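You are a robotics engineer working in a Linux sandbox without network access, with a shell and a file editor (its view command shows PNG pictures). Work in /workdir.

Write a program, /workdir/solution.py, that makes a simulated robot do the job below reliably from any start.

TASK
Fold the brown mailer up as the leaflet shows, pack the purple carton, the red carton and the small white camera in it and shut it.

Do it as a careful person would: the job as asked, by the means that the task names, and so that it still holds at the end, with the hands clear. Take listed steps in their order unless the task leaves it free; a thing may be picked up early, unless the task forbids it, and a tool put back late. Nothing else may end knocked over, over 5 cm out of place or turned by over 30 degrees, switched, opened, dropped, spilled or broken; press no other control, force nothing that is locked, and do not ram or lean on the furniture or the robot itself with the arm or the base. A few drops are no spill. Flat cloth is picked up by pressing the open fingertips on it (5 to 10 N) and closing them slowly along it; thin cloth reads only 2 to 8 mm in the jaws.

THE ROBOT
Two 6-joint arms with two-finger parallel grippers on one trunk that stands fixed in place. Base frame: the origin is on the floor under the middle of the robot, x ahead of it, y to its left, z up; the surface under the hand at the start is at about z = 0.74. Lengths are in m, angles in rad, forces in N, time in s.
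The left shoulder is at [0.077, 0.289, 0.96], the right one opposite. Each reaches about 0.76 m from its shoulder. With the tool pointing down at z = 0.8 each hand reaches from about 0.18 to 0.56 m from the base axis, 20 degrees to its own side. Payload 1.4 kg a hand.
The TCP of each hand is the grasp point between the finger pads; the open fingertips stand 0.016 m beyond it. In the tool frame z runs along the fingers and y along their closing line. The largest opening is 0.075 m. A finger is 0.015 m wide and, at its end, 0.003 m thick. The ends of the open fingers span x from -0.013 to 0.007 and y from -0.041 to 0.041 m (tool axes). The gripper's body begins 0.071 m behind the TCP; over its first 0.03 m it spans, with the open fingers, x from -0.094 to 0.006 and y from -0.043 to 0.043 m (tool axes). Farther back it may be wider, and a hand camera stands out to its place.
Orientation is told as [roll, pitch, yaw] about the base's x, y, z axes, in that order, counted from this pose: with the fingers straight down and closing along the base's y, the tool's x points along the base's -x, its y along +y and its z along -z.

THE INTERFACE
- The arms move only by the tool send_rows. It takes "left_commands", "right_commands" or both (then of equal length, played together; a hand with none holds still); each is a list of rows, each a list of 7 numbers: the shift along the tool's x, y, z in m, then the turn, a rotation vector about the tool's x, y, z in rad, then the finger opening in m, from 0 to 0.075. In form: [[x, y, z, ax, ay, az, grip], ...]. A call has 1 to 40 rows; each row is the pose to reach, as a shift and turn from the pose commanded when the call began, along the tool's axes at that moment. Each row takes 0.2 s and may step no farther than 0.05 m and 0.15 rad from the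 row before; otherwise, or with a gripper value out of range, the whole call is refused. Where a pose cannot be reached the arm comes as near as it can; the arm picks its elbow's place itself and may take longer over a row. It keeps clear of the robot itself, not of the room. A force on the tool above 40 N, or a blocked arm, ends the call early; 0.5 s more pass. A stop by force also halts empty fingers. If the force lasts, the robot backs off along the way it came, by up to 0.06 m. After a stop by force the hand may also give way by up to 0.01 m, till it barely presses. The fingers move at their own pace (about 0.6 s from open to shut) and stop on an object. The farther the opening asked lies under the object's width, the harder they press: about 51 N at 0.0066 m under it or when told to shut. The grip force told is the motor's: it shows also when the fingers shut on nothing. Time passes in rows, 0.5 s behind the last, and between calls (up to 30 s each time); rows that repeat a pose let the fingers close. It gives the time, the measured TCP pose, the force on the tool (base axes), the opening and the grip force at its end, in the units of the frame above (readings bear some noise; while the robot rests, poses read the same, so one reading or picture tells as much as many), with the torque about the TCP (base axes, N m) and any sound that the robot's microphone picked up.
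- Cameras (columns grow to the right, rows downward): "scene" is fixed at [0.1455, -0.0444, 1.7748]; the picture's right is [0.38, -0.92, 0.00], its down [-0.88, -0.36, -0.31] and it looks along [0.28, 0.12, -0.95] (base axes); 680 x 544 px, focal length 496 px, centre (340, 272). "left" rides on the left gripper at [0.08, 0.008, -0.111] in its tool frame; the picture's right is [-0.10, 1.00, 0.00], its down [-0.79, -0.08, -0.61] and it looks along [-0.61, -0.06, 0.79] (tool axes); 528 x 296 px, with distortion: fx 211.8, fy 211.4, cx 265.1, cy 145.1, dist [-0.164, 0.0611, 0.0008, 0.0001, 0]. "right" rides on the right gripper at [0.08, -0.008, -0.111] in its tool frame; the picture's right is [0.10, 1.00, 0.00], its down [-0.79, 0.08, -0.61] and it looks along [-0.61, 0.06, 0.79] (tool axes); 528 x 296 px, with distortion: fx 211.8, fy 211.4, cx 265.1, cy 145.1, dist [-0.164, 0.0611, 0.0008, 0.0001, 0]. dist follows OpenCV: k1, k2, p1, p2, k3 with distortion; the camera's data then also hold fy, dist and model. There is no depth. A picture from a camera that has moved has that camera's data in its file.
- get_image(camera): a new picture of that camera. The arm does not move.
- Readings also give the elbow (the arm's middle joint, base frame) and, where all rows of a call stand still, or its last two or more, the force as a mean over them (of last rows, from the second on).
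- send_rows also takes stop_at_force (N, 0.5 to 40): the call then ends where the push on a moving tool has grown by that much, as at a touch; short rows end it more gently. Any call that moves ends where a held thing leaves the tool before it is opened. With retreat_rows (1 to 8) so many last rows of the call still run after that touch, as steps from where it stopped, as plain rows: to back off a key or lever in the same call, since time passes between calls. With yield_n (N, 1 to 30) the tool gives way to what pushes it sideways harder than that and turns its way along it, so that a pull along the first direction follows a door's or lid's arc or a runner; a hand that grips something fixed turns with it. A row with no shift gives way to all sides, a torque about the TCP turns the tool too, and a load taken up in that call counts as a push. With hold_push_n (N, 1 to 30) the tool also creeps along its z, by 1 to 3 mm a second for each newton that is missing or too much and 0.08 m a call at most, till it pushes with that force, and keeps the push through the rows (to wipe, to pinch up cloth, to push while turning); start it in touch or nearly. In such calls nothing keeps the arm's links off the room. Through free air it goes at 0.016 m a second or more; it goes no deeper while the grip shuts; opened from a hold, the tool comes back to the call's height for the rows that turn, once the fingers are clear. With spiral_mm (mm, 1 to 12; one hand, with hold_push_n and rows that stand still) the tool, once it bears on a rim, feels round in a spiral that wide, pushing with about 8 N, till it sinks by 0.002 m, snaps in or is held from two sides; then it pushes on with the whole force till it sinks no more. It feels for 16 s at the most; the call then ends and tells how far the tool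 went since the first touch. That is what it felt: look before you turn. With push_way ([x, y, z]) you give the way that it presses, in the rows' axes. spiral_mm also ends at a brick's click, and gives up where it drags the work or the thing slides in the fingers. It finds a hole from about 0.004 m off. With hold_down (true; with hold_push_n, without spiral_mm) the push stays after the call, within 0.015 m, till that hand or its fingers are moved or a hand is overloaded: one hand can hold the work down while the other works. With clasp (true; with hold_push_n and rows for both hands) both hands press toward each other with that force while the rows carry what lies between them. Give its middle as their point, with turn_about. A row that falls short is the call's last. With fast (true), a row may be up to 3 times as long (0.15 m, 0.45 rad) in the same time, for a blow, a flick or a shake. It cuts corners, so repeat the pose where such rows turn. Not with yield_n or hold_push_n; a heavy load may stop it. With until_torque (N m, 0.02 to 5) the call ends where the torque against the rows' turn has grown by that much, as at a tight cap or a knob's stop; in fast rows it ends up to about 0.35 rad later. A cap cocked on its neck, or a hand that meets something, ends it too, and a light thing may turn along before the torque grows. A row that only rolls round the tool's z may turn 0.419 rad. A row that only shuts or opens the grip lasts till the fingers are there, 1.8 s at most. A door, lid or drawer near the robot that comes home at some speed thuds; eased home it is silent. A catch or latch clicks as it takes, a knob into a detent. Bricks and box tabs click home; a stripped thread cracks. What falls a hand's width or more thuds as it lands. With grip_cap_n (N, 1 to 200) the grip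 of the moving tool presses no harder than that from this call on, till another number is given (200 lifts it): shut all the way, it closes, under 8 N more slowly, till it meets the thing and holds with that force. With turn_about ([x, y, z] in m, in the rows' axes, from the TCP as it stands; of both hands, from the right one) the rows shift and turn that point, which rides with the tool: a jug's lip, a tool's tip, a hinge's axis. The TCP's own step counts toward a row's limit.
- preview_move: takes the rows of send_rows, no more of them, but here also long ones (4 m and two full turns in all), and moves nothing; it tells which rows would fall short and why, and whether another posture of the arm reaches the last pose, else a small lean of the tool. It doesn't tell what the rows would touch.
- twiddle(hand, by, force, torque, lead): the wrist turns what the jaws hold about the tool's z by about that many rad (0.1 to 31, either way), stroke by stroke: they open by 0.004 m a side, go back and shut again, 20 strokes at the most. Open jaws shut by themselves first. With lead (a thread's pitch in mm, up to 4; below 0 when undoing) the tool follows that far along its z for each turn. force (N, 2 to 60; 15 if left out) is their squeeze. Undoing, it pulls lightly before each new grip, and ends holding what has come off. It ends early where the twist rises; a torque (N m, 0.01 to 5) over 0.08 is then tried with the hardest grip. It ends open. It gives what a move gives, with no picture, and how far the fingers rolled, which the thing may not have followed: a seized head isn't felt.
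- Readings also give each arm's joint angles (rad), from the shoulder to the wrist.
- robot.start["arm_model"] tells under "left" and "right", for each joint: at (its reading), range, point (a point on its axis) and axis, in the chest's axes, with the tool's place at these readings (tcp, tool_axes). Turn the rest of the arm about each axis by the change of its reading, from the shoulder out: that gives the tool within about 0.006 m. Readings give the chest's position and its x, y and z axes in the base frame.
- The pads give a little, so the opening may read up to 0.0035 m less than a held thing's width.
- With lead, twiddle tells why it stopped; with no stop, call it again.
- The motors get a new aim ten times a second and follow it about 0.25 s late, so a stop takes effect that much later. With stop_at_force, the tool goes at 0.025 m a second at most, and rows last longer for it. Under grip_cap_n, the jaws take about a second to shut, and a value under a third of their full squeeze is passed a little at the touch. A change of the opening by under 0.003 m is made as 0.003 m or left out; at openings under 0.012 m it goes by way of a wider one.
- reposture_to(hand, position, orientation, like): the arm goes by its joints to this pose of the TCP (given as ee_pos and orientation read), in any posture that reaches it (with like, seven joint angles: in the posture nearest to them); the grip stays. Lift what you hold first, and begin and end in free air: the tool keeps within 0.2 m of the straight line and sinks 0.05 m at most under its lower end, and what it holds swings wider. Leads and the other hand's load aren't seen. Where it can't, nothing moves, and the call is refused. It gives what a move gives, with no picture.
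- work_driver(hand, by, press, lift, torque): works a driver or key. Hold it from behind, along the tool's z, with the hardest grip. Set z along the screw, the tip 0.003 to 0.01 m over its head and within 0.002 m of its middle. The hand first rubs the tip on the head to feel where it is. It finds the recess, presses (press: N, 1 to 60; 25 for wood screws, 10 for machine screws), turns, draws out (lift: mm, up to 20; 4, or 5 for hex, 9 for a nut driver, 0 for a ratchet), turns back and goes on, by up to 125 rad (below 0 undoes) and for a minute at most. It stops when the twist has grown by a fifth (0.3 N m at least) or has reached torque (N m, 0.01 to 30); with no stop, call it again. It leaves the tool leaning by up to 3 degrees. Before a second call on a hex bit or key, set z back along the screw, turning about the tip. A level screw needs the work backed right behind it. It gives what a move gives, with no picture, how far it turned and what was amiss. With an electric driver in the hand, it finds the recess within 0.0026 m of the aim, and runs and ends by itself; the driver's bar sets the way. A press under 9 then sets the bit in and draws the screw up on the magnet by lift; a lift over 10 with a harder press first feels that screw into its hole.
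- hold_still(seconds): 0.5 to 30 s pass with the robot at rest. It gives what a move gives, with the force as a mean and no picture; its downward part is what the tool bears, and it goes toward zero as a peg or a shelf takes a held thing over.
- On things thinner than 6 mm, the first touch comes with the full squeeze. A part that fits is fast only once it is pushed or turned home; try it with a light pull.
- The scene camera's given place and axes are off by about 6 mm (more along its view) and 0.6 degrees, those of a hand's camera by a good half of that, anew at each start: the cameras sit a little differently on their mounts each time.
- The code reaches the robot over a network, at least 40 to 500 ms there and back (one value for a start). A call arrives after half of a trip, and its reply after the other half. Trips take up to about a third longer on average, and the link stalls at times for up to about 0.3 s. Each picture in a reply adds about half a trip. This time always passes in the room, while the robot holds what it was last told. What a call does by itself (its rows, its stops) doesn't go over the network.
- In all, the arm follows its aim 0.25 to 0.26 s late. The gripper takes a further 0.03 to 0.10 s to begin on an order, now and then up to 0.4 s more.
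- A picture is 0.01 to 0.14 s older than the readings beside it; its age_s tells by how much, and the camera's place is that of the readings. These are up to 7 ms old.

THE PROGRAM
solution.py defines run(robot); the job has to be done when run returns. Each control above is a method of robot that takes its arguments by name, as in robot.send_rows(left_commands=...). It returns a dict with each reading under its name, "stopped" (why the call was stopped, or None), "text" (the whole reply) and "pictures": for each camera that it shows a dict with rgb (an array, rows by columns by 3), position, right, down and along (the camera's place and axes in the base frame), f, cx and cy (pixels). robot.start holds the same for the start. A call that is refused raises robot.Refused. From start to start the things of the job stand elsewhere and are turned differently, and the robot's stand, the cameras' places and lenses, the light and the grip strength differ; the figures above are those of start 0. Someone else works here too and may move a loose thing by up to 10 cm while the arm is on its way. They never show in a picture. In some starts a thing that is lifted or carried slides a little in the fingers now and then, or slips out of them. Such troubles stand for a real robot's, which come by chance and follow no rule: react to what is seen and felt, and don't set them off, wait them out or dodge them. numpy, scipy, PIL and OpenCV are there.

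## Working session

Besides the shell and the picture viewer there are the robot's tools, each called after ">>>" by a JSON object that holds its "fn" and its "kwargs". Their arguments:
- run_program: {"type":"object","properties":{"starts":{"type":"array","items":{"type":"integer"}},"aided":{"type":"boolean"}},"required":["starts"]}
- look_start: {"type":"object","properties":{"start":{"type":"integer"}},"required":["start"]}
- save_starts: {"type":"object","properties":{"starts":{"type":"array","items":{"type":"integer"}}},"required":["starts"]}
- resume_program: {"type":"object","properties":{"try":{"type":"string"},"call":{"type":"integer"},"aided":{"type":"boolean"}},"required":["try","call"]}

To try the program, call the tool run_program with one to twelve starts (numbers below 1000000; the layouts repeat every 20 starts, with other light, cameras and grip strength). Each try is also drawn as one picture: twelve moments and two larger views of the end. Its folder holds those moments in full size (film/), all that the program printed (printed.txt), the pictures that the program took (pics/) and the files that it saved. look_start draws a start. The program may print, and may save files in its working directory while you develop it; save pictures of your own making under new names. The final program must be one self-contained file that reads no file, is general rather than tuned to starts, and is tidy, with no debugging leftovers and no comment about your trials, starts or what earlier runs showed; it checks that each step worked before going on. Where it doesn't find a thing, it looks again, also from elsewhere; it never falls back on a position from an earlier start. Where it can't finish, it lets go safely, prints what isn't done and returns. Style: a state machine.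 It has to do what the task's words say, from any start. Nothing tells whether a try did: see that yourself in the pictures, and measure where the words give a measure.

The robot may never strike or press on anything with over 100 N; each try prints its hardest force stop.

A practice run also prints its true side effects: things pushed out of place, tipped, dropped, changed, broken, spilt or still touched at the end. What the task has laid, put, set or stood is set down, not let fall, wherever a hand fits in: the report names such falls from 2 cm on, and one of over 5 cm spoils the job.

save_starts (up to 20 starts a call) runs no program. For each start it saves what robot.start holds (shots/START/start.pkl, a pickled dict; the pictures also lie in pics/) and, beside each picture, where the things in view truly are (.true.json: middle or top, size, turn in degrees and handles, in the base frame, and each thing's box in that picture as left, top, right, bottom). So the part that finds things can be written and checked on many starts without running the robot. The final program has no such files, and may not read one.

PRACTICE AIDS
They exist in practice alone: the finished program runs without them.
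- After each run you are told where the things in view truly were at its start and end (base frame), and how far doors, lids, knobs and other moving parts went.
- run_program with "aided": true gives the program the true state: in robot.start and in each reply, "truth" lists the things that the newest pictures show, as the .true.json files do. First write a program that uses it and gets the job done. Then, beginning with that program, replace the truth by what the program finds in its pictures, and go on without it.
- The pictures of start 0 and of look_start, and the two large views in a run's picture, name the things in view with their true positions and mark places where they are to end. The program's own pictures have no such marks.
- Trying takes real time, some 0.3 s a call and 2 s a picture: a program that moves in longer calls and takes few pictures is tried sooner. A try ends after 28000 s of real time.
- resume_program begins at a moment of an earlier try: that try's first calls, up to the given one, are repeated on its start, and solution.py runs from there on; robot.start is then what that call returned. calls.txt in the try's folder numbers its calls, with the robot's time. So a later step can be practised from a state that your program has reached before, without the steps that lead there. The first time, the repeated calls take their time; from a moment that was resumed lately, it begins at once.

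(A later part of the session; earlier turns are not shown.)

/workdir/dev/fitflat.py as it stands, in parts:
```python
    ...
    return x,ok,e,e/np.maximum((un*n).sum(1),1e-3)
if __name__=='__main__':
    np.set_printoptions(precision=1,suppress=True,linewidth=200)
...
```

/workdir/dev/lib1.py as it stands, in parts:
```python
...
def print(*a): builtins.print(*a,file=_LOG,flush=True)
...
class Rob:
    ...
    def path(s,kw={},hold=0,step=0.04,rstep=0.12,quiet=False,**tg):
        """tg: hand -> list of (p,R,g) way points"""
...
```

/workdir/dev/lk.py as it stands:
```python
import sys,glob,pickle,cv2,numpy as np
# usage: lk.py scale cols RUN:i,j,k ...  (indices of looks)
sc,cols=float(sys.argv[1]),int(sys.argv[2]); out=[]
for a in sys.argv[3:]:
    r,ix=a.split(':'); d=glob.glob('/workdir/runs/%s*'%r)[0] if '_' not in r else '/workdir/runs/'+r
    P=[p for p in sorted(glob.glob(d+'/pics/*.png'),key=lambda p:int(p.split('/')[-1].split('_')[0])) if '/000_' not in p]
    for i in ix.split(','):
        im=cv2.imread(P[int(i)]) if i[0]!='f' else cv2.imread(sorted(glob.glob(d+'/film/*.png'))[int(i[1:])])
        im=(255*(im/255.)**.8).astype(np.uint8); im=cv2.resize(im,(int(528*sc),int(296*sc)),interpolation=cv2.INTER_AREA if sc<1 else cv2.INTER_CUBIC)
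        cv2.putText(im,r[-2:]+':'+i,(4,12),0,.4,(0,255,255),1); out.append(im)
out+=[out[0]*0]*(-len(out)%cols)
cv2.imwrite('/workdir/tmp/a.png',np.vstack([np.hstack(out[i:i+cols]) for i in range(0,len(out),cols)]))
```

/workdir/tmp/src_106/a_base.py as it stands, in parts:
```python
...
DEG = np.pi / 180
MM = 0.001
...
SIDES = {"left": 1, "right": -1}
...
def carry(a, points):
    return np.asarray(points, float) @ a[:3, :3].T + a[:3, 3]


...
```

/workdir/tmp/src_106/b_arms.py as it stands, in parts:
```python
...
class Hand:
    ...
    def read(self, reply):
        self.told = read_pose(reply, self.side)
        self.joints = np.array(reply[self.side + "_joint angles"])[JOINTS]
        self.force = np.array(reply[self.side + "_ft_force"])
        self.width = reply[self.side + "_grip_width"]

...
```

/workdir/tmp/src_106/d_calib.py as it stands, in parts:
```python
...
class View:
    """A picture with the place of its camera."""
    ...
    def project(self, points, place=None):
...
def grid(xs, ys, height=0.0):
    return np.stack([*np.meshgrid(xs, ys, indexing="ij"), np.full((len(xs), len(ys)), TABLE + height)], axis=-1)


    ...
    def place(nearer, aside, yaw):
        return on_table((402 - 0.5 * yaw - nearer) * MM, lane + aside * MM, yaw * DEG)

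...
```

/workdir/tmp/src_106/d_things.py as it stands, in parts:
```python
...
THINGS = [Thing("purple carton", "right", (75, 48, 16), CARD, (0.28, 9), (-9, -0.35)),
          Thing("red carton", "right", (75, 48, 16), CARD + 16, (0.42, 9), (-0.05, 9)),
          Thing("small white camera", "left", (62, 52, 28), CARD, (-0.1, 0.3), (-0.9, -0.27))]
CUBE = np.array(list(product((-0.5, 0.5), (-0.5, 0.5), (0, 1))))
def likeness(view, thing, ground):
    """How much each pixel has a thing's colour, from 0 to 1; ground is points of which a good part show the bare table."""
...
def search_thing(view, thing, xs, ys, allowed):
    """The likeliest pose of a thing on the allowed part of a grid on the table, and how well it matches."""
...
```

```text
truly, parts that move: brown mailer right back ear turns from 90 (shut) to 0 (open) degrees: 0 at the start, 0 to 172 on the way, 89.6 at the end; brown mailer right wall top turns from 90 (shut) to 0 (open) degrees: 0 at the start, -0.5 to 90.7 on the way, 88.3 at the end; brown mailer right inner wall turns from 90 (shut) to 0 (open) degrees: 0 at the start, 0 to 110 on the way, 91.1 at the end; brown mailer right outer wall turns from 90 (shut) to 0 (open) degrees: 0 at the start, -1.8 to 90.4 on the way, 89.6 at the end; brown mailer right lid wing turns from 90 (shut) to 0 (open) degrees: 0 at the start, -3.3 to 172 on the way, 90.5 at the end; brown mailer left outer wall turns from 90 (shut) to 0 (open) degrees: 0 at the start, 0 to 90.4 on the way, 89.6 at the end; brown mailer left wall top turns from 90 (shut) to 0 (open) degrees: 0 at the start, -2.6 to 99.1 on the way, 89.3 at the end; brown mailer left back ear turns from 90 (shut) to 0 (open) degrees: 0 at the start, 0 to 172 on the way, 89.6 at the end
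While trying to pick up a thing that is to be packed: a thing has slipped out of the fingers.
The mailer is folded up, packed and shut.

start 1023: the program ran to its end; ended at 852 s after 469 calls; force stops 0; side effects: none; picture: runs/108_start1023/film.png
truly, at the start (base frame, m): brown mailer middle [0.386, 0.123, 0.741], turned -92.0 degrees; purple carton middle [0.508, -0.096, 0.748], turned -94.0 degrees; brown mailer inside top [0.39, 0.123, 0.743], turned -92.0 degrees; red carton middle [0.643, -0.093, 0.748], turned -97.0 degrees; small white camera middle [0.534, 0.343, 0.754], turned -89.0 degrees; brown mailer left front ear middle [0.295, 0.254, 0.741], turned to -0.0 degrees (shut 90.0, open 0.0); brown mailer left outer wall middle [0.391, 0.262, 0.741], turned to 0.0 degrees (shut 90.0, open 0.0); brown mailer front wall middle [0.289, 0.126, 0.741], turned to 0.0 degrees (shut 90.0, open 0.0); brown mailer left wall top middle [0.392, 0.301, 0.741], turned to 0.0 degrees (shut 90.0, open 0.0); brown mailer left inner wall middle [0.394, 0.339, 0.741], turned to 0.0 degrees (shut 90.0, open 0.0); brown mailer left back ear middle [0.486, 0.247, 0.741], turned to 0.0 degrees (shut 90.0, open 0.0); brown mailer back wall middle [0.483, 0.119, 0.741], turned to -0.0 degrees (shut 90.0, open 0.0); folded red t-shirt middle [0.353, -0.258, 0.771], turned -89.0 degrees; travel bottle middle [0.495, -0.286, 0.782], turned -90.0 degrees; folded yellow t-shirt middle [0.351, -0.255, 0.75], turned -91.0 degrees; brown mailer right front ear middle [0.286, -0.001, 0.741], turned to -0.0 degrees (shut 90.0, open 0.0)
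truly, at the end (base frame, m): brown mailer middle [0.417, 0.102, 0.741], turned -88.0 degrees; red carton middle [0.424, 0.069, 0.767], turned -87.0 degrees; small white camera middle [0.534, 0.343, 0.754], turned -89.0 degrees; brown mailer left lid wing middle [0.452, 0.191, 0.874], turned to 98.7 degrees (shut 90.0, open 0.0); brown mailer right wall top middle [0.419, 0.001, 0.813], turned to 89.3 degrees (shut 90.0, open 0.0); brown mailer left wall top middle [0.414, 0.202, 0.812], turned to 90.7 degrees (shut 90.0, open 0.0); brown mailer right lid wing middle [0.457, 0.012, 0.874], turned to 92.9 degrees (shut 90.0, open 0.0); brown mailer right front ear middle [0.386, 0.001, 0.775], turned to 89.6 degrees (shut 90.0, open 0.0); brown mailer left outer wall middle [0.414, 0.205, 0.777], turned to 89.6 degrees (shut 90.0, open 0.0); brown mailer right outer wall middle [0.42, -0.002, 0.777], turned to 89.6 degrees (shut 90.0, open 0.0); brown mailer left inner wall middle [0.414, 0.198, 0.777], turned to 88.7 degrees (shut 90.0, open 0.0); travel bottle middle [0.495, -0.17, 0.782], turned -115.0 degrees; brown mailer lid middle [0.481, 0.103, 0.872], turned to -1.1 degrees (shut 90.0, open 0.0); folded red t-shirt middle [0.353, -0.258, 0.771], turned -89.0 degrees; brown mailer front wall middle [0.355, 0.1, 0.777], turned to 90.4 degrees (shut 90.0, open 0.0); folded yellow t-shirt middle [0.351, -0.255, 0.75], turned -91.0 degrees
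truly, parts that move: brown mailer left front ear turns from 90 (shut) to 0 (open) degrees: -0 at the start, -12.4 to 163.9 on the way, 89.6 at the end; brown mailer left outer wall turns from 90 (shut) to 0 (open) degrees: 0 at the start, -0.1 to 90.4 on the way, 89.6 at the end; brown mailer front wall turns from 90 (shut) to 0 (open) degrees: 0 at the start, 0 to 141 on the way, 90.4 at the end; brown mailer left wall top turns from 90 (shut) to 0 (open) degrees: 0 at the start, -0.5 to 92.5 on the way, 90.7 at the end; brown mailer left inner wall turns from 90 (shut) to 0 (open) degrees: 0 at the start, 0 to 114.5 on the way, 88.7 at the end; brown mailer left back ear turns from 90 (shut) to 0 (open) degrees: 0 at the start, 0 to 172 on the way, 89.6 at the end; brown mailer back wall turns from 90 (shut) to 0 (open) degrees: -0 at the start, -0 to 92.2 on the way, 89.3 at the end; brown mailer right front ear turns from 90 (shut) to 0 (open) degrees: -0 at the start, -12.4 to 164.8 on the way, 89.6 at the end
It has not been possible to pick up a thing that is to be packed. Not done: pack the small white camera, shut the lid.

start 1025: the program ran to its end; ended at 759 s after 497 calls; force stops 0; side effects: none; picture: runs/108_start1025/film.png
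truly, at the start (base frame, m): brown mailer middle [0.325, -0.016, 0.741], turned -83.0 degrees; purple carton middle [0.483, -0.228, 0.748], turned -103.0 degrees; brown mailer inside top [0.329, -0.016, 0.743], turned -83.0 degrees; red carton middle [0.621, -0.241, 0.748], turned -83.0 degrees; small white camera middle [0.533, 0.232, 0.754], turned -87.0 degrees; brown mailer left outer wall middle [0.308, 0.121, 0.741], turned to 0.0 degrees (shut 90.0, open 0.0); brown mailer left wall top middle [0.303, 0.16, 0.741], turned to 0.0 degrees (shut 90.0, open 0.0); brown mailer left inner wall middle [0.298, 0.198, 0.741], turned to 0.0 degrees (shut 90.0, open 0.0); brown mailer left back ear middle [0.404, 0.122, 0.741], turned to 0.0 degrees (shut 90.0, open 0.0); brown mailer left front ear middle [0.214, 0.098, 0.741], turned to -0.0 degrees (shut 90.0, open 0.0); folded red t-shirt middle [0.353, -0.408, 0.771], turned -89.0 degrees; brown mailer back wall middle [0.422, -0.004, 0.741], turned to -0.0 degrees (shut 90.0, open 0.0); brown mailer front wall middle [0.229, -0.029, 0.741], turned to 0.0 degrees (shut 90.0, open 0.0); folded yellow t-shirt middle [0.351, -0.405, 0.75], turned -91.0 degrees; brown mailer left lid wing middle [0.501, 0.126, 0.741], turned to 0.0 degrees (shut 90.0, open 0.0); brown mailer lid middle [0.516, 0.008, 0.741], turned to -0.0 degrees (shut 90.0, open 0.0)
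truly, at the end (base frame, m): brown mailer middle [0.398, -0.006, 0.741], turned -92.0 degrees; brown mailer right wall top middle [0.394, -0.106, 0.812], turned to 91.3 degrees (shut 90.0, open 0.0); brown mailer left wall top middle [0.402, 0.094, 0.813], turned to 88.3 degrees (shut 90.0, open 0.0); brown mailer right outer wall middle [0.393, -0.109, 0.777], turned to 89.6 degrees (shut 90.0, open 0.0); brown mailer right lid wing middle [0.395, -0.096, 0.784], turned to 93.8 degrees (shut 90.0, open 0.0); brown mailer left outer wall middle [0.402, 0.098, 0.777], turned to 89.6 degrees (shut 90.0, open 0.0); brown mailer left lid wing middle [0.402, 0.085, 0.784], turned to 92.7 degrees (shut 90.0, open 0.0); brown mailer right inner wall middle [0.394, -0.102, 0.777], turned to 88.2 degrees (shut 90.0, open 0.0); brown mailer left inner wall middle [0.402, 0.091, 0.778], turned to 91.1 degrees (shut 90.0, open 0.0); brown mailer lid middle [0.398, -0.006, 0.81], turned to 91.2 degrees (shut 90.0, open 0.0); brown mailer front wall middle [0.336, -0.003, 0.777], turned to 89.3 degrees (shut 90.0, open 0.0); brown mailer tuck flap middle [0.339, -0.003, 0.776], turned to 88.4 degrees (shut 90.0, open 0.0); brown mailer back wall middle [0.458, -0.008, 0.777], turned to 91.0 degrees (shut 90.0, open 0.0); travel bottle middle [0.495, -0.32, 0.782], turned -115.0 degrees; teal t-shirt middle [0.374, 0.393, 0.775], its own corners (two of the hem, then the upper outer ends) [[0.367, 0.466, 0.746], [0.351, 0.438, 0.745], [0.39, 0.334, 0.748], [0.334, 0.489, 0.745]], the middle of its top edge [0.39, 0.442, 0.788], 20% lying open; folded red t-shirt middle [0.353, -0.408, 0.771], turned -89.0 degrees
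truly, parts that move: brown mailer left outer wall turns from 90 (shut) to 0 (open) degrees: 0 at the start, 0 to 90.4 on the way, 89.6 at the end; brown mailer left wall top turns from 90 (shut) to 0 (open) degrees: 0 at the start, -2.8 to 98 on the way, 88.3 at the end; brown mailer left inner wall turns from 90 (shut) to 0 (open) degrees: 0 at the start, 0 to 106.2 on the way, 91.1 at the end; brown mailer left back ear turns from 90 (shut) to 0 (open) degrees: 0 at the start, 0 to 172 on the way, 89.6 at the end; brown mailer left front ear turns from 90 (shut) to 0 (open) degrees: -0 at the start, -11.9 to 163.9 on the way, 89.5 at the end; brown mailer back wall turns from 90 (shut) to 0 (open) degrees: -0 at the start, -0 to 92.2 on the way, 91 at the end; brown mailer front wall turns from 90 (shut) to 0 (open) degrees: 0 at the start, 0 to 140.8 on the way, 89.3 at the end; brown mailer left lid wing turns from 90 (shut) to 0 (open) degrees: 0 at the start, -1.2 to 172 on the way, 92.7 at the end
The mailer is folded up, packed and shut.

start 1027: the program ran to its end; ended at 729 s after 481 calls; force stops 0; side effects: none; picture: runs/108_start1027/film.png
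truly, at the start (base frame, m): brown mailer middle [0.314, -0.009, 0.741], turned -104.0 degrees; purple carton middle [0.52, -0.245, 0.748], turned -90.0 degrees; brown mailer inside top [0.318, -0.01, 0.743], turned -104.0 degrees; red carton middle [0.638, -0.212, 0.748], turned -94.0 degrees; small white camera middle [0.527, 0.215, 0.754], turned -93.0 degrees; folded red t-shirt middle [0.353, -0.408, 0.771], turned -89.0 degrees; folded yellow t-shirt middle [0.351, -0.405, 0.75], turned -91.0 degrees; brown mailer left front ear middle [0.252, 0.138, 0.741], turned to -0.0 degrees (shut 90.0, open 0.0); travel bottle middle [0.495, -0.436, 0.782], turned -90.0 degrees; brown mailer front wall middle [0.22, 0.014, 0.741], turned to 0.0 degrees (shut 90.0, open 0.0); brown mailer left outer wall middle [0.348, 0.125, 0.741], turned to 0.0 degrees (shut 90.0, open 0.0); brown mailer left wall top middle [0.357, 0.163, 0.741], turned to 0.0 degrees (shut 90.0, open 0.0); brown mailer left inner wall middle [0.366, 0.2, 0.741], turned to 0.0 degrees (shut 90.0, open 0.0); travel bottle middle [0.495, -0.378, 0.782], turned -65.0 degrees; travel bottle middle [0.553, -0.436, 0.782], turned -65.0 degrees; brown mailer left back ear middle [0.438, 0.091, 0.741], turned to 0.0 degrees (shut 90.0, open 0.0)
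truly, at the end (base frame, m): brown mailer right wall top middle [0.387, -0.108, 0.813], turned to 88.9 degrees (shut 90.0, open 0.0); brown mailer left wall top middle [0.407, 0.092, 0.813], turned to 89.0 degrees (shut 90.0, open 0.0); brown mailer right front ear middle [0.353, -0.104, 0.776], turned to 89.6 degrees (shut 90.0, open 0.0); brown mailer right outer wall middle [0.387, -0.111, 0.777], turned to 89.6 degrees (shut 90.0, open 0.0); brown mailer right lid wing middle [0.389, -0.098, 0.784], turned to 92.6 degrees (shut 90.0, open 0.0); brown mailer right inner wall middle [0.388, -0.104, 0.778], turned to 90.5 degrees (shut 90.0, open 0.0); brown mailer left outer wall middle [0.407, 0.095, 0.777], turned to 89.6 degrees (shut 90.0, open 0.0); brown mailer left lid wing middle [0.407, 0.083, 0.784], turned to 90.3 degrees (shut 90.0, open 0.0); brown mailer left inner wall middle [0.407, 0.088, 0.778], turned to 90.4 degrees (shut 90.0, open 0.0); brown mailer lid middle [0.397, -0.008, 0.81], turned to 91.2 degrees (shut 90.0, open 0.0); brown mailer front wall middle [0.336, -0.002, 0.777], turned to 89.3 degrees (shut 90.0, open 0.0); brown mailer tuck flap middle [0.339, -0.002, 0.776], turned to 88.5 degrees (shut 90.0, open 0.0); brown mailer back wall middle [0.458, -0.014, 0.777], turned to 91.0 degrees (shut 90.0, open 0.0); travel bottle middle [0.495, -0.32, 0.782], turned -115.0 degrees; teal t-shirt middle [0.374, 0.393, 0.775], its own corners (two of the hem, then the upper outer ends) [[0.367, 0.466, 0.746], [0.351, 0.438, 0.745], [0.39, 0.334, 0.748], [0.334, 0.489, 0.745]], the middle of its top edge [0.39, 0.442, 0.788], 20% lying open; folded red t-shirt middle [0.353, -0.408, 0.771], turned -89.0 degrees
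truly, parts that move: brown mailer left front ear turns from 90 (shut) to 0 (open) degrees: -0 at the start, -8.3 to 165.1 on the way, 89.6 at the end; brown mailer front wall turns from 90 (shut) to 0 (open) degrees: 0 at the start, 0 to 139 on the way, 89.3 at the end; brown mailer left outer wall turns from 90 (shut) to 0 (open) degrees: 0 at the start, 0 to 90.4 on the way, 89.6 at the end; brown mailer left wall top turns from 90 (shut) to 0 (open) degrees: 0 at the start, -1.7 to 97.8 on the way, 89 at the end; brown mailer left inner wall turns from 90 (shut) to 0 (open) degrees: 0 at the start, 0 to 108.4 on the way, 90.4 at the end; brown mailer left back ear turns from 90 (shut) to 0 (open) degrees: 0 at the start, 0 to 172 on the way, 89.6 at the end; brown mailer right outer wall turns from 90 (shut) to 0 (open) degrees: 0 at the start, -2 to 90.5 on the way, 89.6 at the end; brown mailer right back ear turns from 90 (shut) to 0 (open) degrees: 0 at the start, 0 to 172 on the way, 89.6 at the end
The mailer is folded up, packed and shut.

start 1028: the program ran to its end; ended at 906 s after 504 calls; force stops 1, the hardest at 40 N; side effects: none; picture: runs/108_start1028/film.png
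truly, at the start (base frame, m): brown mailer middle [0.334, 0.05, 0.741], turned -90.0 degrees; purple carton middle [0.536, -0.157, 0.748], turned -86.0 degrees; brown mailer inside top [0.338, 0.05, 0.743], turned -90.0 degrees; red carton middle [0.661, -0.133, 0.748], turned -118.0 degrees; small white camera middle [0.477, 0.287, 0.754], turned -95.0 degrees; brown mailer left outer wall middle [0.333, 0.189, 0.741], turned to 0.0 degrees (shut 90.0, open 0.0); brown mailer left wall top middle [0.333, 0.228, 0.741], turned to 0.0 degrees (shut 90.0, open 0.0); brown mailer left inner wall middle [0.332, 0.266, 0.741], turned to 0.0 degrees (shut 90.0, open 0.0); brown mailer left back ear middle [0.429, 0.178, 0.741], turned to 0.0 degrees (shut 90.0, open 0.0); brown mailer left front ear middle [0.237, 0.177, 0.741], turned to -0.0 degrees (shut 90.0, open 0.0); brown mailer back wall middle [0.431, 0.05, 0.741], turned to -0.0 degrees (shut 90.0, open 0.0); folded red t-shirt middle [0.353, -0.308, 0.771], turned -89.0 degrees; brown mailer left lid wing middle [0.526, 0.17, 0.741], turned to 0.0 degrees (shut 90.0, open 0.0); brown mailer front wall middle [0.237, 0.049, 0.741], turned to 0.0 degrees (shut 90.0, open 0.0); folded yellow t-shirt middle [0.351, -0.305, 0.75], turned -91.0 degrees; travel bottle middle [0.495, -0.336, 0.782], turned -90.0 degrees
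truly, at the end (base frame, m): brown mailer right wall top middle [0.399, -0.109, 0.812], turned to 90.5 degrees (shut 90.0, open 0.0); brown mailer left wall top middle [0.406, 0.091, 0.813], turned to 88.2 degrees (shut 90.0, open 0.0); brown mailer right front ear middle [0.365, -0.108, 0.776], turned to 89.5 degrees (shut 90.0, open 0.0); brown mailer right outer wall middle [0.399, -0.113, 0.777], turned to 89.6 degrees (shut 90.0, open 0.0); brown mailer right lid wing middle [0.401, -0.101, 0.784], turned to 90.7 degrees (shut 90.0, open 0.0); brown mailer left outer wall middle [0.406, 0.094, 0.777], turned to 89.6 degrees (shut 90.0, open 0.0); brown mailer left lid wing middle [0.407, 0.081, 0.784], turned to 94.7 degrees (shut 90.0, open 0.0); brown mailer right inner wall middle [0.399, -0.105, 0.777], turned to 88.9 degrees (shut 90.0, open 0.0); brown mailer left inner wall middle [0.406, 0.087, 0.778], turned to 91.2 degrees (shut 90.0, open 0.0); brown mailer lid middle [0.403, -0.009, 0.81], turned to 91.2 degrees (shut 90.0, open 0.0); brown mailer front wall middle [0.341, -0.007, 0.777], turned to 89.3 degrees (shut 90.0, open 0.0); brown mailer tuck flap middle [0.344, -0.007, 0.776], turned to 88.5 degrees (shut 90.0, open 0.0); folded red t-shirt middle [0.353, -0.308, 0.771], turned -89.0 degrees; travel bottle middle [0.495, -0.22, 0.782], turned -115.0 degrees; folded yellow t-shirt middle [0.351, -0.305, 0.75], turned -91.0 degrees; travel bottle middle [0.495, -0.278, 0.782], turned -65.0 degrees
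truly, parts that move: brown mailer left outer wall turns from 90 (shut) to 0 (open) degrees: 0 at the start, -0.9 to 90.5 on the way, 89.6 at the end; brown mailer left wall top turns from 90 (shut) to 0 (open) degrees: 0 at the start, -0.7 to 92 on the way, 88.2 at the end; brown mailer left inner wall turns from 90 (shut) to 0 (open) degrees: 0 at the start, 0 to 110.6 on the way, 91.2 at the end; brown mailer left back ear turns from 90 (shut) to 0 (open) degrees: 0 at the start, 0 to 172 on the way, 89.8 at the end; brown mailer left front ear turns from 90 (shut) to 0 (open) degrees: -0 at the start, -2.5 to 164.7 on the way, 89.6 at the end; brown mailer back wall turns from 90 (shut) to 0 (open) degrees: -0 at the start, -0 to 92.2 on the way, 91 at the end; brown mailer left lid wing turns from 90 (shut) to 0 (open) degrees: 0 at the start, -2 to 172 on the way, 94.7 at the end; brown mailer front wall turns from 90 (shut) to 0 (open) degrees: 0 at the start, 0 to 135.7 on the way, 89.3 at the end
The mailer is folded up, packed and shut.

start 1029: the program ran to its end; ended at 787 s after 529 calls; force stops 0; side effects: none; picture: runs/108_start1029/film.png
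truly, at the start (base frame, m): brown mailer middle [0.437, -0.04, 0.741], turned -84.0 degrees; purple carton middle [0.578, -0.237, 0.748], turned -86.0 degrees; brown mailer inside top [0.441, -0.039, 0.743], turned -84.0 degrees; red carton middle [0.672, -0.231, 0.748], turned -88.0 degrees; small white camera middle [0.602, 0.203, 0.754], turned -58.0 degrees; brown mailer right front ear middle [0.356, -0.177, 0.741], turned to -0.0 degrees (shut 90.0, open 0.0); brown mailer right outer wall middle [0.452, -0.178, 0.741], turned to 0.0 degrees (shut 90.0, open 0.0); brown mailer right wall top middle [0.456, -0.216, 0.741], turned to 0.0 degrees (shut 90.0, open 0.0); brown mailer front wall middle [0.341, -0.05, 0.741], turned to 0.0 degrees (shut 90.0, open 0.0); brown mailer right inner wall middle [0.46, -0.254, 0.741], turned to 0.0 degrees (shut 90.0, open 0.0); brown mailer left front ear middle [0.329, 0.077, 0.741], turned to -0.0 degrees (shut 90.0, open 0.0); brown mailer right back ear middle [0.546, -0.156, 0.741], turned to 0.0 degrees (shut 90.0, open 0.0); travel bottle middle [0.545, -0.32, 0.782], turned -115.0 degrees; brown mailer left outer wall middle [0.423, 0.099, 0.741], turned to 0.0 degrees (shut 90.0, open 0.0); folded red t-shirt middle [0.403, -0.408, 0.771], turned -89.0 degrees; brown mailer left wall top middle [0.418, 0.137, 0.741], turned to 0.0 degrees (shut 90.0, open 0.0)
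truly, at the end (base frame, m): brown mailer middle [0.409, -0.005, 0.741], turned -90.0 degrees; purple carton middle [0.412, -0.038, 0.751], turned -89.0 degrees; brown mailer inside top [0.413, -0.005, 0.743], turned -90.0 degrees; red carton middle [0.411, -0.037, 0.767], turned -89.0 degrees; small white camera middle [0.432, 0.168, 0.754], turned -82.0 degrees; brown mailer left lid wing middle [0.447, 0.084, 0.874], turned to 97.7 degrees (shut 90.0, open 0.0); brown mailer left wall top middle [0.409, 0.095, 0.813], turned to 89.4 degrees (shut 90.0, open 0.0); brown mailer right wall top middle [0.409, -0.105, 0.813], turned to 89.4 degrees (shut 90.0, open 0.0); brown mailer right lid wing middle [0.447, -0.096, 0.874], turned to 92.4 degrees (shut 90.0, open 0.0); brown mailer left outer wall middle [0.409, 0.099, 0.777], turned to 89.6 degrees (shut 90.0, open 0.0); brown mailer right front ear middle [0.376, -0.105, 0.775], turned to 89.6 degrees (shut 90.0, open 0.0); brown mailer left inner wall middle [0.409, 0.091, 0.778], turned to 90.0 degrees (shut 90.0, open 0.0); brown mailer right outer wall middle [0.409, -0.108, 0.777], turned to 89.6 degrees (shut 90.0, open 0.0); brown mailer lid middle [0.473, -0.005, 0.872], turned to -1.2 degrees (shut 90.0, open 0.0); brown mailer tuck flap middle [0.476, -0.005, 0.964], turned to 0.0 degrees (shut 90.0, open 0.0); brown mailer front wall middle [0.348, -0.005, 0.777], turned to 90.6 degrees (shut 90.0, open 0.0)
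truly, parts that move: brown mailer right front ear turns from 90 (shut) to 0 (open) degrees: -0 at the start, -7.5 to 165.1 on the way, 89.6 at the end; brown mailer right outer wall turns from 90 (shut) to 0 (open) degrees: 0 at the start, -0.7 to 90.5 on the way, 89.6 at the end; brown mailer right wall top turns from 90 (shut) to 0 (open) degrees: 0 at the start, -0.9 to 91.2 on the way, 89.4 at the end; brown mailer front wall turns from 90 (shut) to 0 (open) degrees: 0 at the start, 0 to 138.6 on the way, 90.6 at the end; brown mailer right inner wall turns from 90 (shut) to 0 (open) degrees: 0 at the start, 0 to 111.2 on the way, 90.1 at the end; brown mailer left front ear turns from 90 (shut) to 0 (open) degrees: -0 at the start, -7.5 to 164.8 on the way, 89.6 at the end; brown mailer right back ear turns from 90 (shut) to 0 (open) degrees: 0 at the start, 0 to 172 on the way, 89.6 at the end; brown mailer left outer wall turns from 90 (shut) to 0 (open) degrees: 0 at the start, 0 to 90.4 on the way, 89.6 at the end
It has not been possible to pick up a thing that is to be packed. Not done: pack the small white camera, shut the lid.

start 1034: the program ran to its end; ended at 1120 s after 580 calls; force stops 1, the hardest at 42 N; side effects: none; picture: runs/108_start1034/film.png
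truly, at the start (base frame, m): brown mailer middle [0.259, 0.011, 0.741], turned -88.0 degrees; purple carton middle [0.479, -0.221, 0.748], turned -106.0 degrees; brown mailer inside top [0.263, 0.011, 0.743], turned -88.0 degrees; red carton middle [0.624, -0.238, 0.748], turned -109.0 degrees; small white camera middle [0.429, 0.212, 0.754], turned -75.0 degrees; brown mailer right wall top middle [0.265, -0.167, 0.741], turned to 0.0 degrees (shut 90.0, open 0.0); brown mailer right outer wall middle [0.263, -0.128, 0.741], turned to 0.0 degrees (shut 90.0, open 0.0); brown mailer right inner wall middle [0.266, -0.205, 0.741], turned to 0.0 degrees (shut 90.0, open 0.0); brown mailer left back ear middle [0.35, 0.142, 0.741], turned to 0.0 degrees (shut 90.0, open 0.0); brown mailer left outer wall middle [0.254, 0.15, 0.741], turned to 0.0 degrees (shut 90.0, open 0.0); brown mailer right back ear middle [0.359, -0.113, 0.741], turned to 0.0 degrees (shut 90.0, open 0.0); brown mailer left wall top middle [0.252, 0.188, 0.741], turned to 0.0 degrees (shut 90.0, open 0.0); brown mailer back wall middle [0.356, 0.014, 0.741], turned to -0.0 degrees (shut 90.0, open 0.0); brown mailer right front ear middle [0.167, -0.12, 0.741], turned to 0.0 degrees (shut 90.0, open 0.0); brown mailer left inner wall middle [0.251, 0.227, 0.741], turned to 0.0 degrees (shut 90.0, open 0.0); brown mailer left lid wing middle [0.447, 0.136, 0.741], turned to 0.0 degrees (shut 90.0, open 0.0)
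truly, at the end (base frame, m): brown mailer right wall top middle [0.383, -0.1, 0.813], turned to 88.9 degrees (shut 90.0, open 0.0); brown mailer left wall top middle [0.394, 0.1, 0.812], turned to 90.9 degrees (shut 90.0, open 0.0); brown mailer right front ear middle [0.349, -0.098, 0.776], turned to 89.6 degrees (shut 90.0, open 0.0); brown mailer right outer wall middle [0.383, -0.103, 0.777], turned to 89.6 degrees (shut 90.0, open 0.0); brown mailer right lid wing middle [0.385, -0.092, 0.784], turned to 89.2 degrees (shut 90.0, open 0.0); brown mailer left outer wall middle [0.394, 0.104, 0.777], turned to 89.6 degrees (shut 90.0, open 0.0); brown mailer left lid wing middle [0.395, 0.093, 0.784], turned to 89.2 degrees (shut 90.0, open 0.0); brown mailer right inner wall middle [0.383, -0.096, 0.778], turned to 90.5 degrees (shut 90.0, open 0.0); brown mailer left inner wall middle [0.394, 0.097, 0.777], turned to 88.5 degrees (shut 90.0, open 0.0); brown mailer lid middle [0.389, 0.0, 0.81], turned to 91.2 degrees (shut 90.0, open 0.0); brown mailer front wall middle [0.327, 0.004, 0.777], turned to 89.3 degrees (shut 90.0, open 0.0); brown mailer tuck flap middle [0.33, 0.004, 0.776], turned to 88.5 degrees (shut 90.0, open 0.0); brown mailer back wall middle [0.449, -0.003, 0.777], turned to 91.0 degrees (shut 90.0, open 0.0); travel bottle middle [0.445, -0.32, 0.782], turned -115.0 degrees; travel bottle middle [0.503, -0.32, 0.782], turned -90.0 degrees; teal t-shirt middle [0.324, 0.393, 0.775], its own corners (two of the hem, then the upper outer ends) [[0.317, 0.466, 0.746], [0.301, 0.438, 0.745], [0.34, 0.334, 0.748], [0.284, 0.489, 0.745]], the middle of its top edge [0.34, 0.442, 0.788], 20% lying open
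truly, parts that move: brown mailer right wall top turns from 90 (shut) to 0 (open) degrees: 0 at the start, -2.3 to 90.6 on the way, 88.9 at the end; brown mailer right outer wall turns from 90 (shut) to 0 (open) degrees: 0 at the start, -2.7 to 90.7 on the way, 89.6 at the end; brown mailer right inner wall turns from 90 (shut) to 0 (open) degrees: 0 at the start, 0 to 115.4 on the way, 90.5 at the end; brown mailer left back ear turns from 90 (shut) to 0 (open) degrees: 0 at the start, 0 to 172 on the way, 89.6 at the end; brown mailer left outer wall turns from 90 (shut) to 0 (open) degrees: 0 at the start, 0 to 90.4 on the way, 89.6 at the end; brown mailer right back ear turns from 90 (shut) to 0 (open) degrees: 0 at the start, 0 to 172 on the way, 89.6 at the end; brown mailer left wall top turns from 90 (shut) to 0 (open) degrees: 0 at the start, -2.7 to 98.8 on the way, 90.9 at the end; brown mailer back wall turns from 90 (shut) to 0 (open) degrees: -0 at the start, -0 to 92.2 on the way, 91 at the end
While trying to lock a side wall in its slots: the tabs of the left side do not click in.
The mailer is folded up, packed and shut.

start 1036: the program ran to its end; ended at 827 s after 506 calls; force stops 1, the hardest at 40 N; side effects: none; picture: runs/108_start1036/film.png
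truly, at the start (base frame, m): brown mailer middle [0.357, 0.079, 0.741], turned -91.0 degrees; purple carton middle [0.481, -0.14, 0.748], turned -76.0 degrees; brown mailer inside top [0.361, 0.079, 0.743], turned -91.0 degrees; red carton middle [0.599, -0.141, 0.748], turned -76.0 degrees; small white camera middle [0.5, 0.324, 0.754], turned -99.0 degrees; folded red t-shirt middle [0.303, -0.308, 0.771], turned -89.0 degrees; folded yellow t-shirt middle [0.301, -0.305, 0.75], turned -91.0 degrees; travel bottle middle [0.445, -0.336, 0.782], turned -90.0 degrees; brown mailer left front ear middle [0.264, 0.209, 0.741], turned to -0.0 degrees (shut 90.0, open 0.0); brown mailer front wall middle [0.26, 0.082, 0.741], turned to 0.0 degrees (shut 90.0, open 0.0); brown mailer left outer wall middle [0.36, 0.218, 0.741], turned to 0.0 degrees (shut 90.0, open 0.0); brown mailer left wall top middle [0.361, 0.257, 0.741], turned to 0.0 degrees (shut 90.0, open 0.0); travel bottle middle [0.445, -0.278, 0.782], turned -65.0 degrees; brown mailer left inner wall middle [0.362, 0.295, 0.741], turned to 0.0 degrees (shut 90.0, open 0.0); travel bottle middle [0.503, -0.336, 0.782], turned -65.0 degrees; brown mailer left back ear middle [0.456, 0.204, 0.741], turned to 0.0 degrees (shut 90.0, open 0.0)
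truly, at the end (base frame, m): brown mailer right wall top middle [0.393, -0.1, 0.812], turned to 92.7 degrees (shut 90.0, open 0.0); brown mailer left wall top middle [0.404, 0.1, 0.813], turned to 88.7 degrees (shut 90.0, open 0.0); brown mailer right front ear middle [0.359, -0.098, 0.776], turned to 89.6 degrees (shut 90.0, open 0.0); brown mailer right outer wall middle [0.393, -0.103, 0.777], turned to 89.6 degrees (shut 90.0, open 0.0); brown mailer right lid wing middle [0.395, -0.091, 0.784], turned to 91.0 degrees (shut 90.0, open 0.0); brown mailer right inner wall middle [0.394, -0.096, 0.777], turned to 86.8 degrees (shut 90.0, open 0.0); brown mailer left outer wall middle [0.405, 0.103, 0.777], turned to 89.6 degrees (shut 90.0, open 0.0); brown mailer left lid wing middle [0.405, 0.091, 0.784], turned to 92.5 degrees (shut 90.0, open 0.0); brown mailer left inner wall middle [0.404, 0.096, 0.778], turned to 90.7 degrees (shut 90.0, open 0.0); travel bottle middle [0.445, -0.22, 0.782], turned -115.0 degrees; brown mailer lid middle [0.399, 0.0, 0.81], turned to 91.2 degrees (shut 90.0, open 0.0); brown mailer front wall middle [0.337, 0.003, 0.777], turned to 89.3 degrees (shut 90.0, open 0.0); travel bottle middle [0.445, -0.278, 0.782], turned -65.0 degrees; brown mailer tuck flap middle [0.34, 0.003, 0.776], turned to 88.5 degrees (shut 90.0, open 0.0); travel bottle middle [0.503, -0.22, 0.782], turned -90.0 degrees; folded red t-shirt middle [0.303, -0.308, 0.771], turned -89.0 degrees
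truly, parts that move: brown mailer left front ear turns from 90 (shut) to 0 (open) degrees: -0 at the start, -4.9 to 164.8 on the way, 89.6 at the end; brown mailer front wall turns from 90 (shut) to 0 (open) degrees: 0 at the start, 0 to 137.2 on the way, 89.3 at the end; brown mailer left outer wall turns from 90 (shut) to 0 (open) degrees: 0 at the start, 0 to 90.5 on the way, 89.6 at the end; brown mailer left wall top turns from 90 (shut) to 0 (open) degrees: 0 at the start, -0.7 to 92.4 on the way, 88.7 at the end; brown mailer left inner wall turns from 90 (shut) to 0 (open) degrees: 0 at the start, 0 to 116.7 on the way, 90.7 at the end; brown mailer left back ear turns from 90 (shut) to 0 (open) degrees: 0 at the start, 0 to 172 on the way, 89.6 at the end; brown mailer right inner wall turns from 90 (shut) to 0 (open) degrees: 0 at the start, 0 to 105.9 on the way, 86.8 at the end; brown mailer right wall top turns from 90 (shut) to 0 (open) degrees: 0 at the start, -2.3 to 97.9 on the way, 92.7 at the end
The mailer is folded up, packed and shut.
```

```bash
cd /workdir; for s in 1023 1029; do ls runs/108_start$s/pics/*.png | sed 's/.*\///;s/.png//' | sort -n | tail -32 | tr '\n' ' '; echo; tail -42 runs/108_start$s/calls.txt | awk '{printf "%s:%s:%s ", $1,$2,substr($4,1,1)}'; echo; done; python3 dev/lk.py 1 2 108_start1023:-2,-1 108_start1029:-2,-1
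```

```text
409_right 416_left 423_right 425_right 429_right 431_right 440_right 442_right 444_right 450_left 458_right 460_right 464_left 466_left 470_left 472_left 473_left 474_left 478_left 480_left 484_left 486_left 491_left 493_left 497_left 499_left 503_left 505_left 509_left 511_left 515_left 517_left 
428:798.0:g 429:799.5:s 430:800.9:s 431:802.4:s 432:802.7:g 433:805.3:s 434:805.6:g 435:807.1:s 436:808.8:s 437:810.2:s 438:810.5:g 439:813.2:s 440:813.6:g 441:815.0:s 442:816.4:s 443:817.9:s 444:818.2:g 445:820.8:s 446:821.1:g 447:822.7:s 448:824.3:s 449:825.7:s 450:826.1:g 451:828.7:s 452:829.0:g 453:830.6:s 454:832.2:s 455:833.7:s 456:834.0:g 457:836.8:s 458:837.1:g 459:838.5:s 460:840.0:s 461:841.5:s 462:841.9:g 463:844.6:s 464:844.9:g 465:846.3:s 466:847.4:r 467:849.0:s 468:850.0:r 469:851.6:s 
467_right 469_right 472_right 478_left 485_right 487_right 491_left 493_left 502_left 504_left 506_left 510_left 512_left 514_left 518_left 520_left 522_left 527_left 529_left 531_left 535_left 537_left 539_left 543_left 545_left 547_left 551_left 553_left 555_left 564_left 566_left 568_left 
488:738.9:s 489:738.9:g 490:740.0:s 491:742.2:s 492:743.4:s 493:743.5:g 494:745.1:s 495:745.1:g 496:748.6:s 497:748.6:g 498:749.7:s 499:751.9:s 500:753.0:s 501:753.1:g 502:754.7:s 503:754.8:g 504:757.4:s 505:757.4:g 506:759.8:s 507:760.7:s 508:761.7:s 509:762.9:s 510:764.0:s 511:765.0:s 512:766.1:s 513:766.2:g 514:767.8:s 515:767.8:g 516:771.3:s 517:771.4:g 518:773.9:s 519:775.2:s 520:776.2:s 521:777.2:s 522:778.8:s 523:779.9:s 524:781.3:s 525:782.6:s 526:783.4:r 527:784.8:s 528:785.5:r 529:786.9:s 
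```

View /workdir/tmp/a.png

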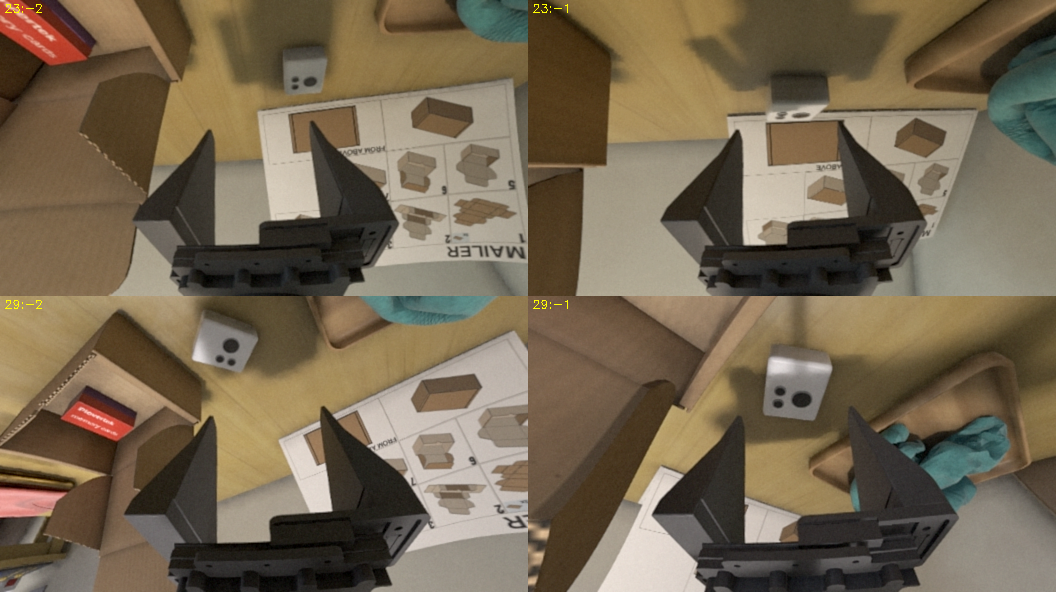

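```bash
cd /workdir; cat > dev/th.py <<'E'
# th.py RUN thing_index pic... : search for a thing in saved hand pictures (given camera place), draw the outline
import sys,glob,cv2,json,numpy as np
sys.path.insert(0,'/workdir')
exec(''.join(open(f).read() for f in sorted(glob.glob('/workdir/src/[a-d]_*.py'))))
def load(run,n):
    p=glob.glob('/workdir/runs/%s/pics/%s_*.png'%(run,n))[0]; j=json.load(open(p[:-3]+'json')); j['rgb']=cv2.imread(p)[...,::-1].copy(); return View(j),p
if __name__=='__main__':
  out=[]
  for a in sys.argv[1:]:
    run,t,by,ns=a.split(':'); thing=THINGS[int(t)]; s=SIDES[thing.side]
    for n in ns.split(','):
        v,p=load(run,n); xs,ys=np.arange(0.2,0.76,0.004),float(by)+s*np.arange(-0.04,0.42,0.004)
        pl,m=search_thing(v,thing,xs,ys,np.abs(grid(xs,ys)[...,1]-float(by))>.11)
        print(n,v.place[:3,3].round(3),None if pl is None else (pl[:2,3].round(3),round(np.arctan2(pl[1,0],pl[0,0])/DEG)),round(m,2))
        like=likeness(v,thing,grid(xs[xs>.3],ys)); im=v.rgb[...,::-1].copy(); im[...,0]=np.maximum(im[...,0],255*like)
        if pl is not None: cv2.polylines(im,[cv2.convexHull(np.int32(v.project(carry(pl,CUBE*thing.size*MM))))],True,(0,0,255))
        cv2.putText(im,'%s %.2f'%(n,m),(4,290),0,.7,(0,255,255),2); out.append(cv2.resize(im,None,fx=.66,fy=.66,interpolation=cv2.INTER_AREA))
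  out+=[out[0]*0]*(-len(out)%3)
  cv2.imwrite('/workdir/tmp/a.png',np.vstack([np.hstack(out[i:i+3]) for i in range(0,len(out),3)]))
E
python3 dev/th.py 108_start1023:2:0.102:470,472,480 108_start1029:2:-0.005:502,504,506,510,512,514,555,564,566
```

```text
470 [0.338 0.296 0.969] (array([0.543, 0.333]), 0) 0.91
472 [0.349 0.295 0.825] (array([0.687, 0.297]), 12) 0.57
480 [0.344 0.3   0.821] (array([0.687, 0.296]), 12) 0.57
502 [0.337 0.193 0.97 ] (array([0.691, 0.144]), 0) 0.61
504 [0.323 0.244 0.981] (array([0.427, 0.171]), 32) 0.91
506 [0.353 0.088 0.921] (array([0.429, 0.164]), 30) 0.99
510 [0.337 0.193 0.97 ] (array([0.691, 0.144]), -2) 0.62
512 [0.324 0.244 0.981] (array([0.427, 0.171]), 32) 0.93
514 [0.354 0.088 0.921] (array([0.429, 0.165]), 32) 0.99
555 [0.281 0.18  0.878] (array([0.427, 0.169]), 25) 0.68
564 [0.336 0.194 0.97 ] (array([0.691, 0.144]), -2) 0.62
566 [0.324 0.244 0.982] (array([0.427, 0.17 ]), 32) 0.93
```

View /workdir/tmp/a.png

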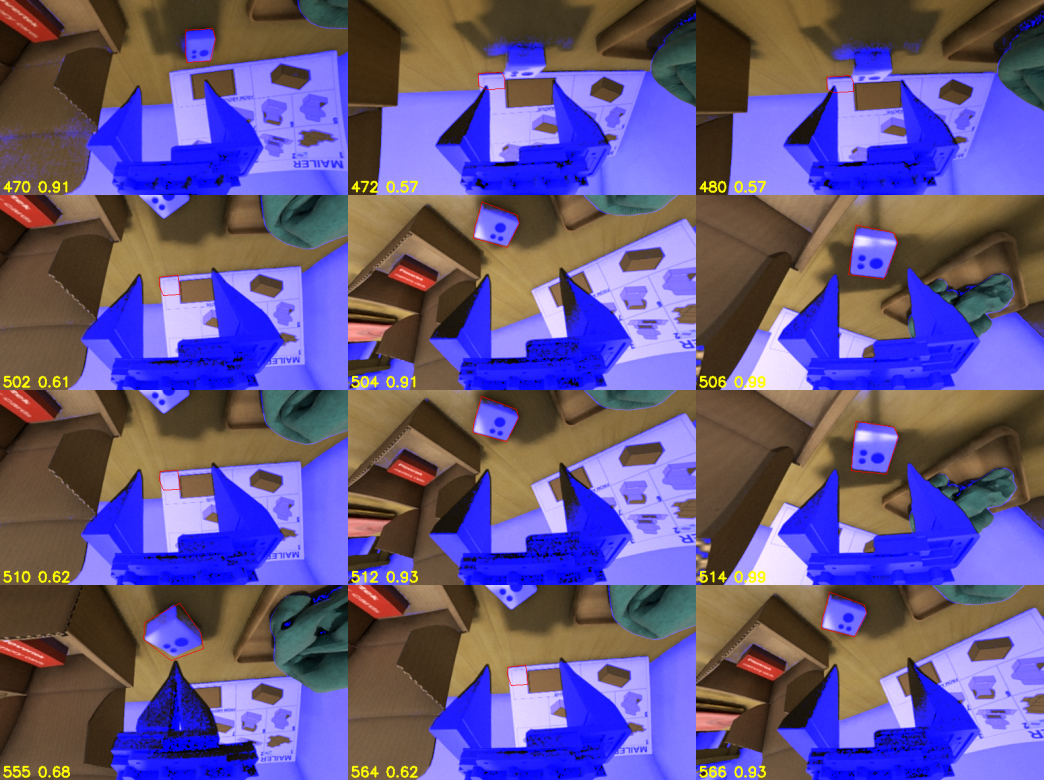

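```bash
cd /workdir; sed -n 80,200p dev/dbg.py; grep -h -i "glance\|thing" runs/10[36]*/out.txt | head -20; sed -n '/^def apart/,/^$/p;/^def gap/,/^$/p' src/a_base.py
```

```text
        if s.rep: return 90 if s.state == 'walls_held' else s.robot.angles()[n]
        for k, t in s.tr.items():
            if k.replace(' lid wing', ' wing').replace(' wall', '').replace(' flap', '').replace(' strip', '') == n: return t['now']
        return 0
    def see(s, hand, *names, also=()):
        if s.rep:
            s.go({hand: [LOOK, *also, LOOK]}); B = s.robot.base(); s.box = on_table(B[0, 3], B[1, 3], rotvec(B[:3, :3])[2])
            for n in names: s.angles[n] = s.tangle(n)
            return 0
        s.tag = ('see', names); n = len(s.looks)
        try: moved = Job.see(s, hand, *names, also=also)
        finally: s.tag = ('sight', ())
        more = '+%d' % (len(s.looks) - n - 1 - len(also)) * (len(s.looks) - n > 1 + len(also))
        if s.tbox is not None: print('  see' + more, ' '.join('%s:%.0f/%.0f' % (short(n), s.angles[n], s.tangle(n)) for n in names), 'm%.0f' % moved, I(gap(s.seen(), s.box)[[0, 1, 5]] * [1000, 1000, 57.3]), '#', s.news())
        else: print('  see' + more, ' '.join('%s:%.0f' % (short(n), s.angles[n]) for n in names), 'm%.0f' % moved)
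        return moved
    def glance(s, hand, thing, near=None):
        if s.rep: b = s.robot.d.body(thing.name); return on_table(*b.xpos[:2], rotvec(b.xmat.reshape(3, 3))[2]), 1
        s.tag = ('find', (thing.name,)); p, q = Job.glance(s, hand, thing, near); s.tag = ('sight', ()); t = s.tr.get(thing.name); e = ''
        if t and p is not None and s.tbox is not None: e = 'e' + I(gap(s.box0 @ inverse(s.tbox) @ on_table(*t['centre'][:2], ((t['yaw'] + 180) % 180 - 90) * DEG), p)[[0, 1, 5]] * [1000, 1000, 57.3])
        print('  glance', thing.name[:3], 'q%d' % (100 * q), p is not None and I(s.on_mailer(hand, p)), e); return p, q
    def step(s, state):
        name = s.state = state.__name__; tag = f'{name}_{s.worker.side[0]}{len(s.waiting) if name in ("pick", "place", "count_in") or name == "recover" and len(s.waiting) < 3 else ""}{"-%d" % s.attempt if s.attempt else ""}'
        if s.rep:
            print('--', tag, s.robot.report())
            if name == 'locate': s.box = s.bench = s.robot.base(); s.lane = s.box[1, 3]; return s.hold_flat
            if name == 'make_room': return s.back_ear
        else: s.ck(tag)
        if STOP and tag.startswith(STOP): raise StopIteration
        if name == 'hold_flat' and 'brown mailer' in s.tr and not s.rep: s.tbox = s.truebox(); s.box0 = s.box; print('  belief', I(gap(s.tbox, s.box)[[0, 1, 5]] * [1000, 1000, 57.3]), 'bench', I([*s.bench[:2, 3] / MM, rotvec(s.bench[:3, :3])[2] / DEG]))
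        if HOOK: state = HOOK(s, tag, state) or state
        return Job.step(s, state)
  glance pur q96 [121 200] e[1 -3 -0]
  glance pur q83 [120 198] e[-0 -1 -0]
  glance pur q97 [128 214] e[5 -3 1]
  glance red q83 [268 164] e[6 -2 4]
  glance sma q79 [92 227] e[2 -0 -2]
   ** STOP 289 stopped in row 3 (right hand): the held thing left the tool; the commanded pose is now the measured one
   ** STOP 333 stopped in row 3 (left hand): the held thing left the tool; the commanded pose is now the measured one
  glance pur q75 [72 218] e[6 -2 -1]
  glance pur q86 [67 219] e[1 -3 -0]
  glance pur q77 [65 177] e[6 -3 -1]
  glance pur q88 [59 176] e[0 -2 -1]
  glance red q83 [221 195] e[4 -2 4]
  glance red q88 [219 194] e[2 -2 -1]
  glance red q87 [219 193] e[1 -1 -1]
  glance red q59 [33 176] e[5 -1 1]
  glance red q89 [33 176] e[5 -0 -1]
  glance red q88 [29 173] e[0 -0 -1]
  glance red q54 [24 178] e[5 -2 -2]
  glance red q87 [23 178] e[4 -2 -1]
  glance red q89 [20 177] e[0 -1 0]
def gap(a, b):
    """Shift and turn from pose a to pose b, in a's axes."""
    return np.r_[a[:3, :3].T @ (b[:3, 3] - a[:3, 3]), rotvec(a[:3, :3].T @ b[:3, :3])]
```

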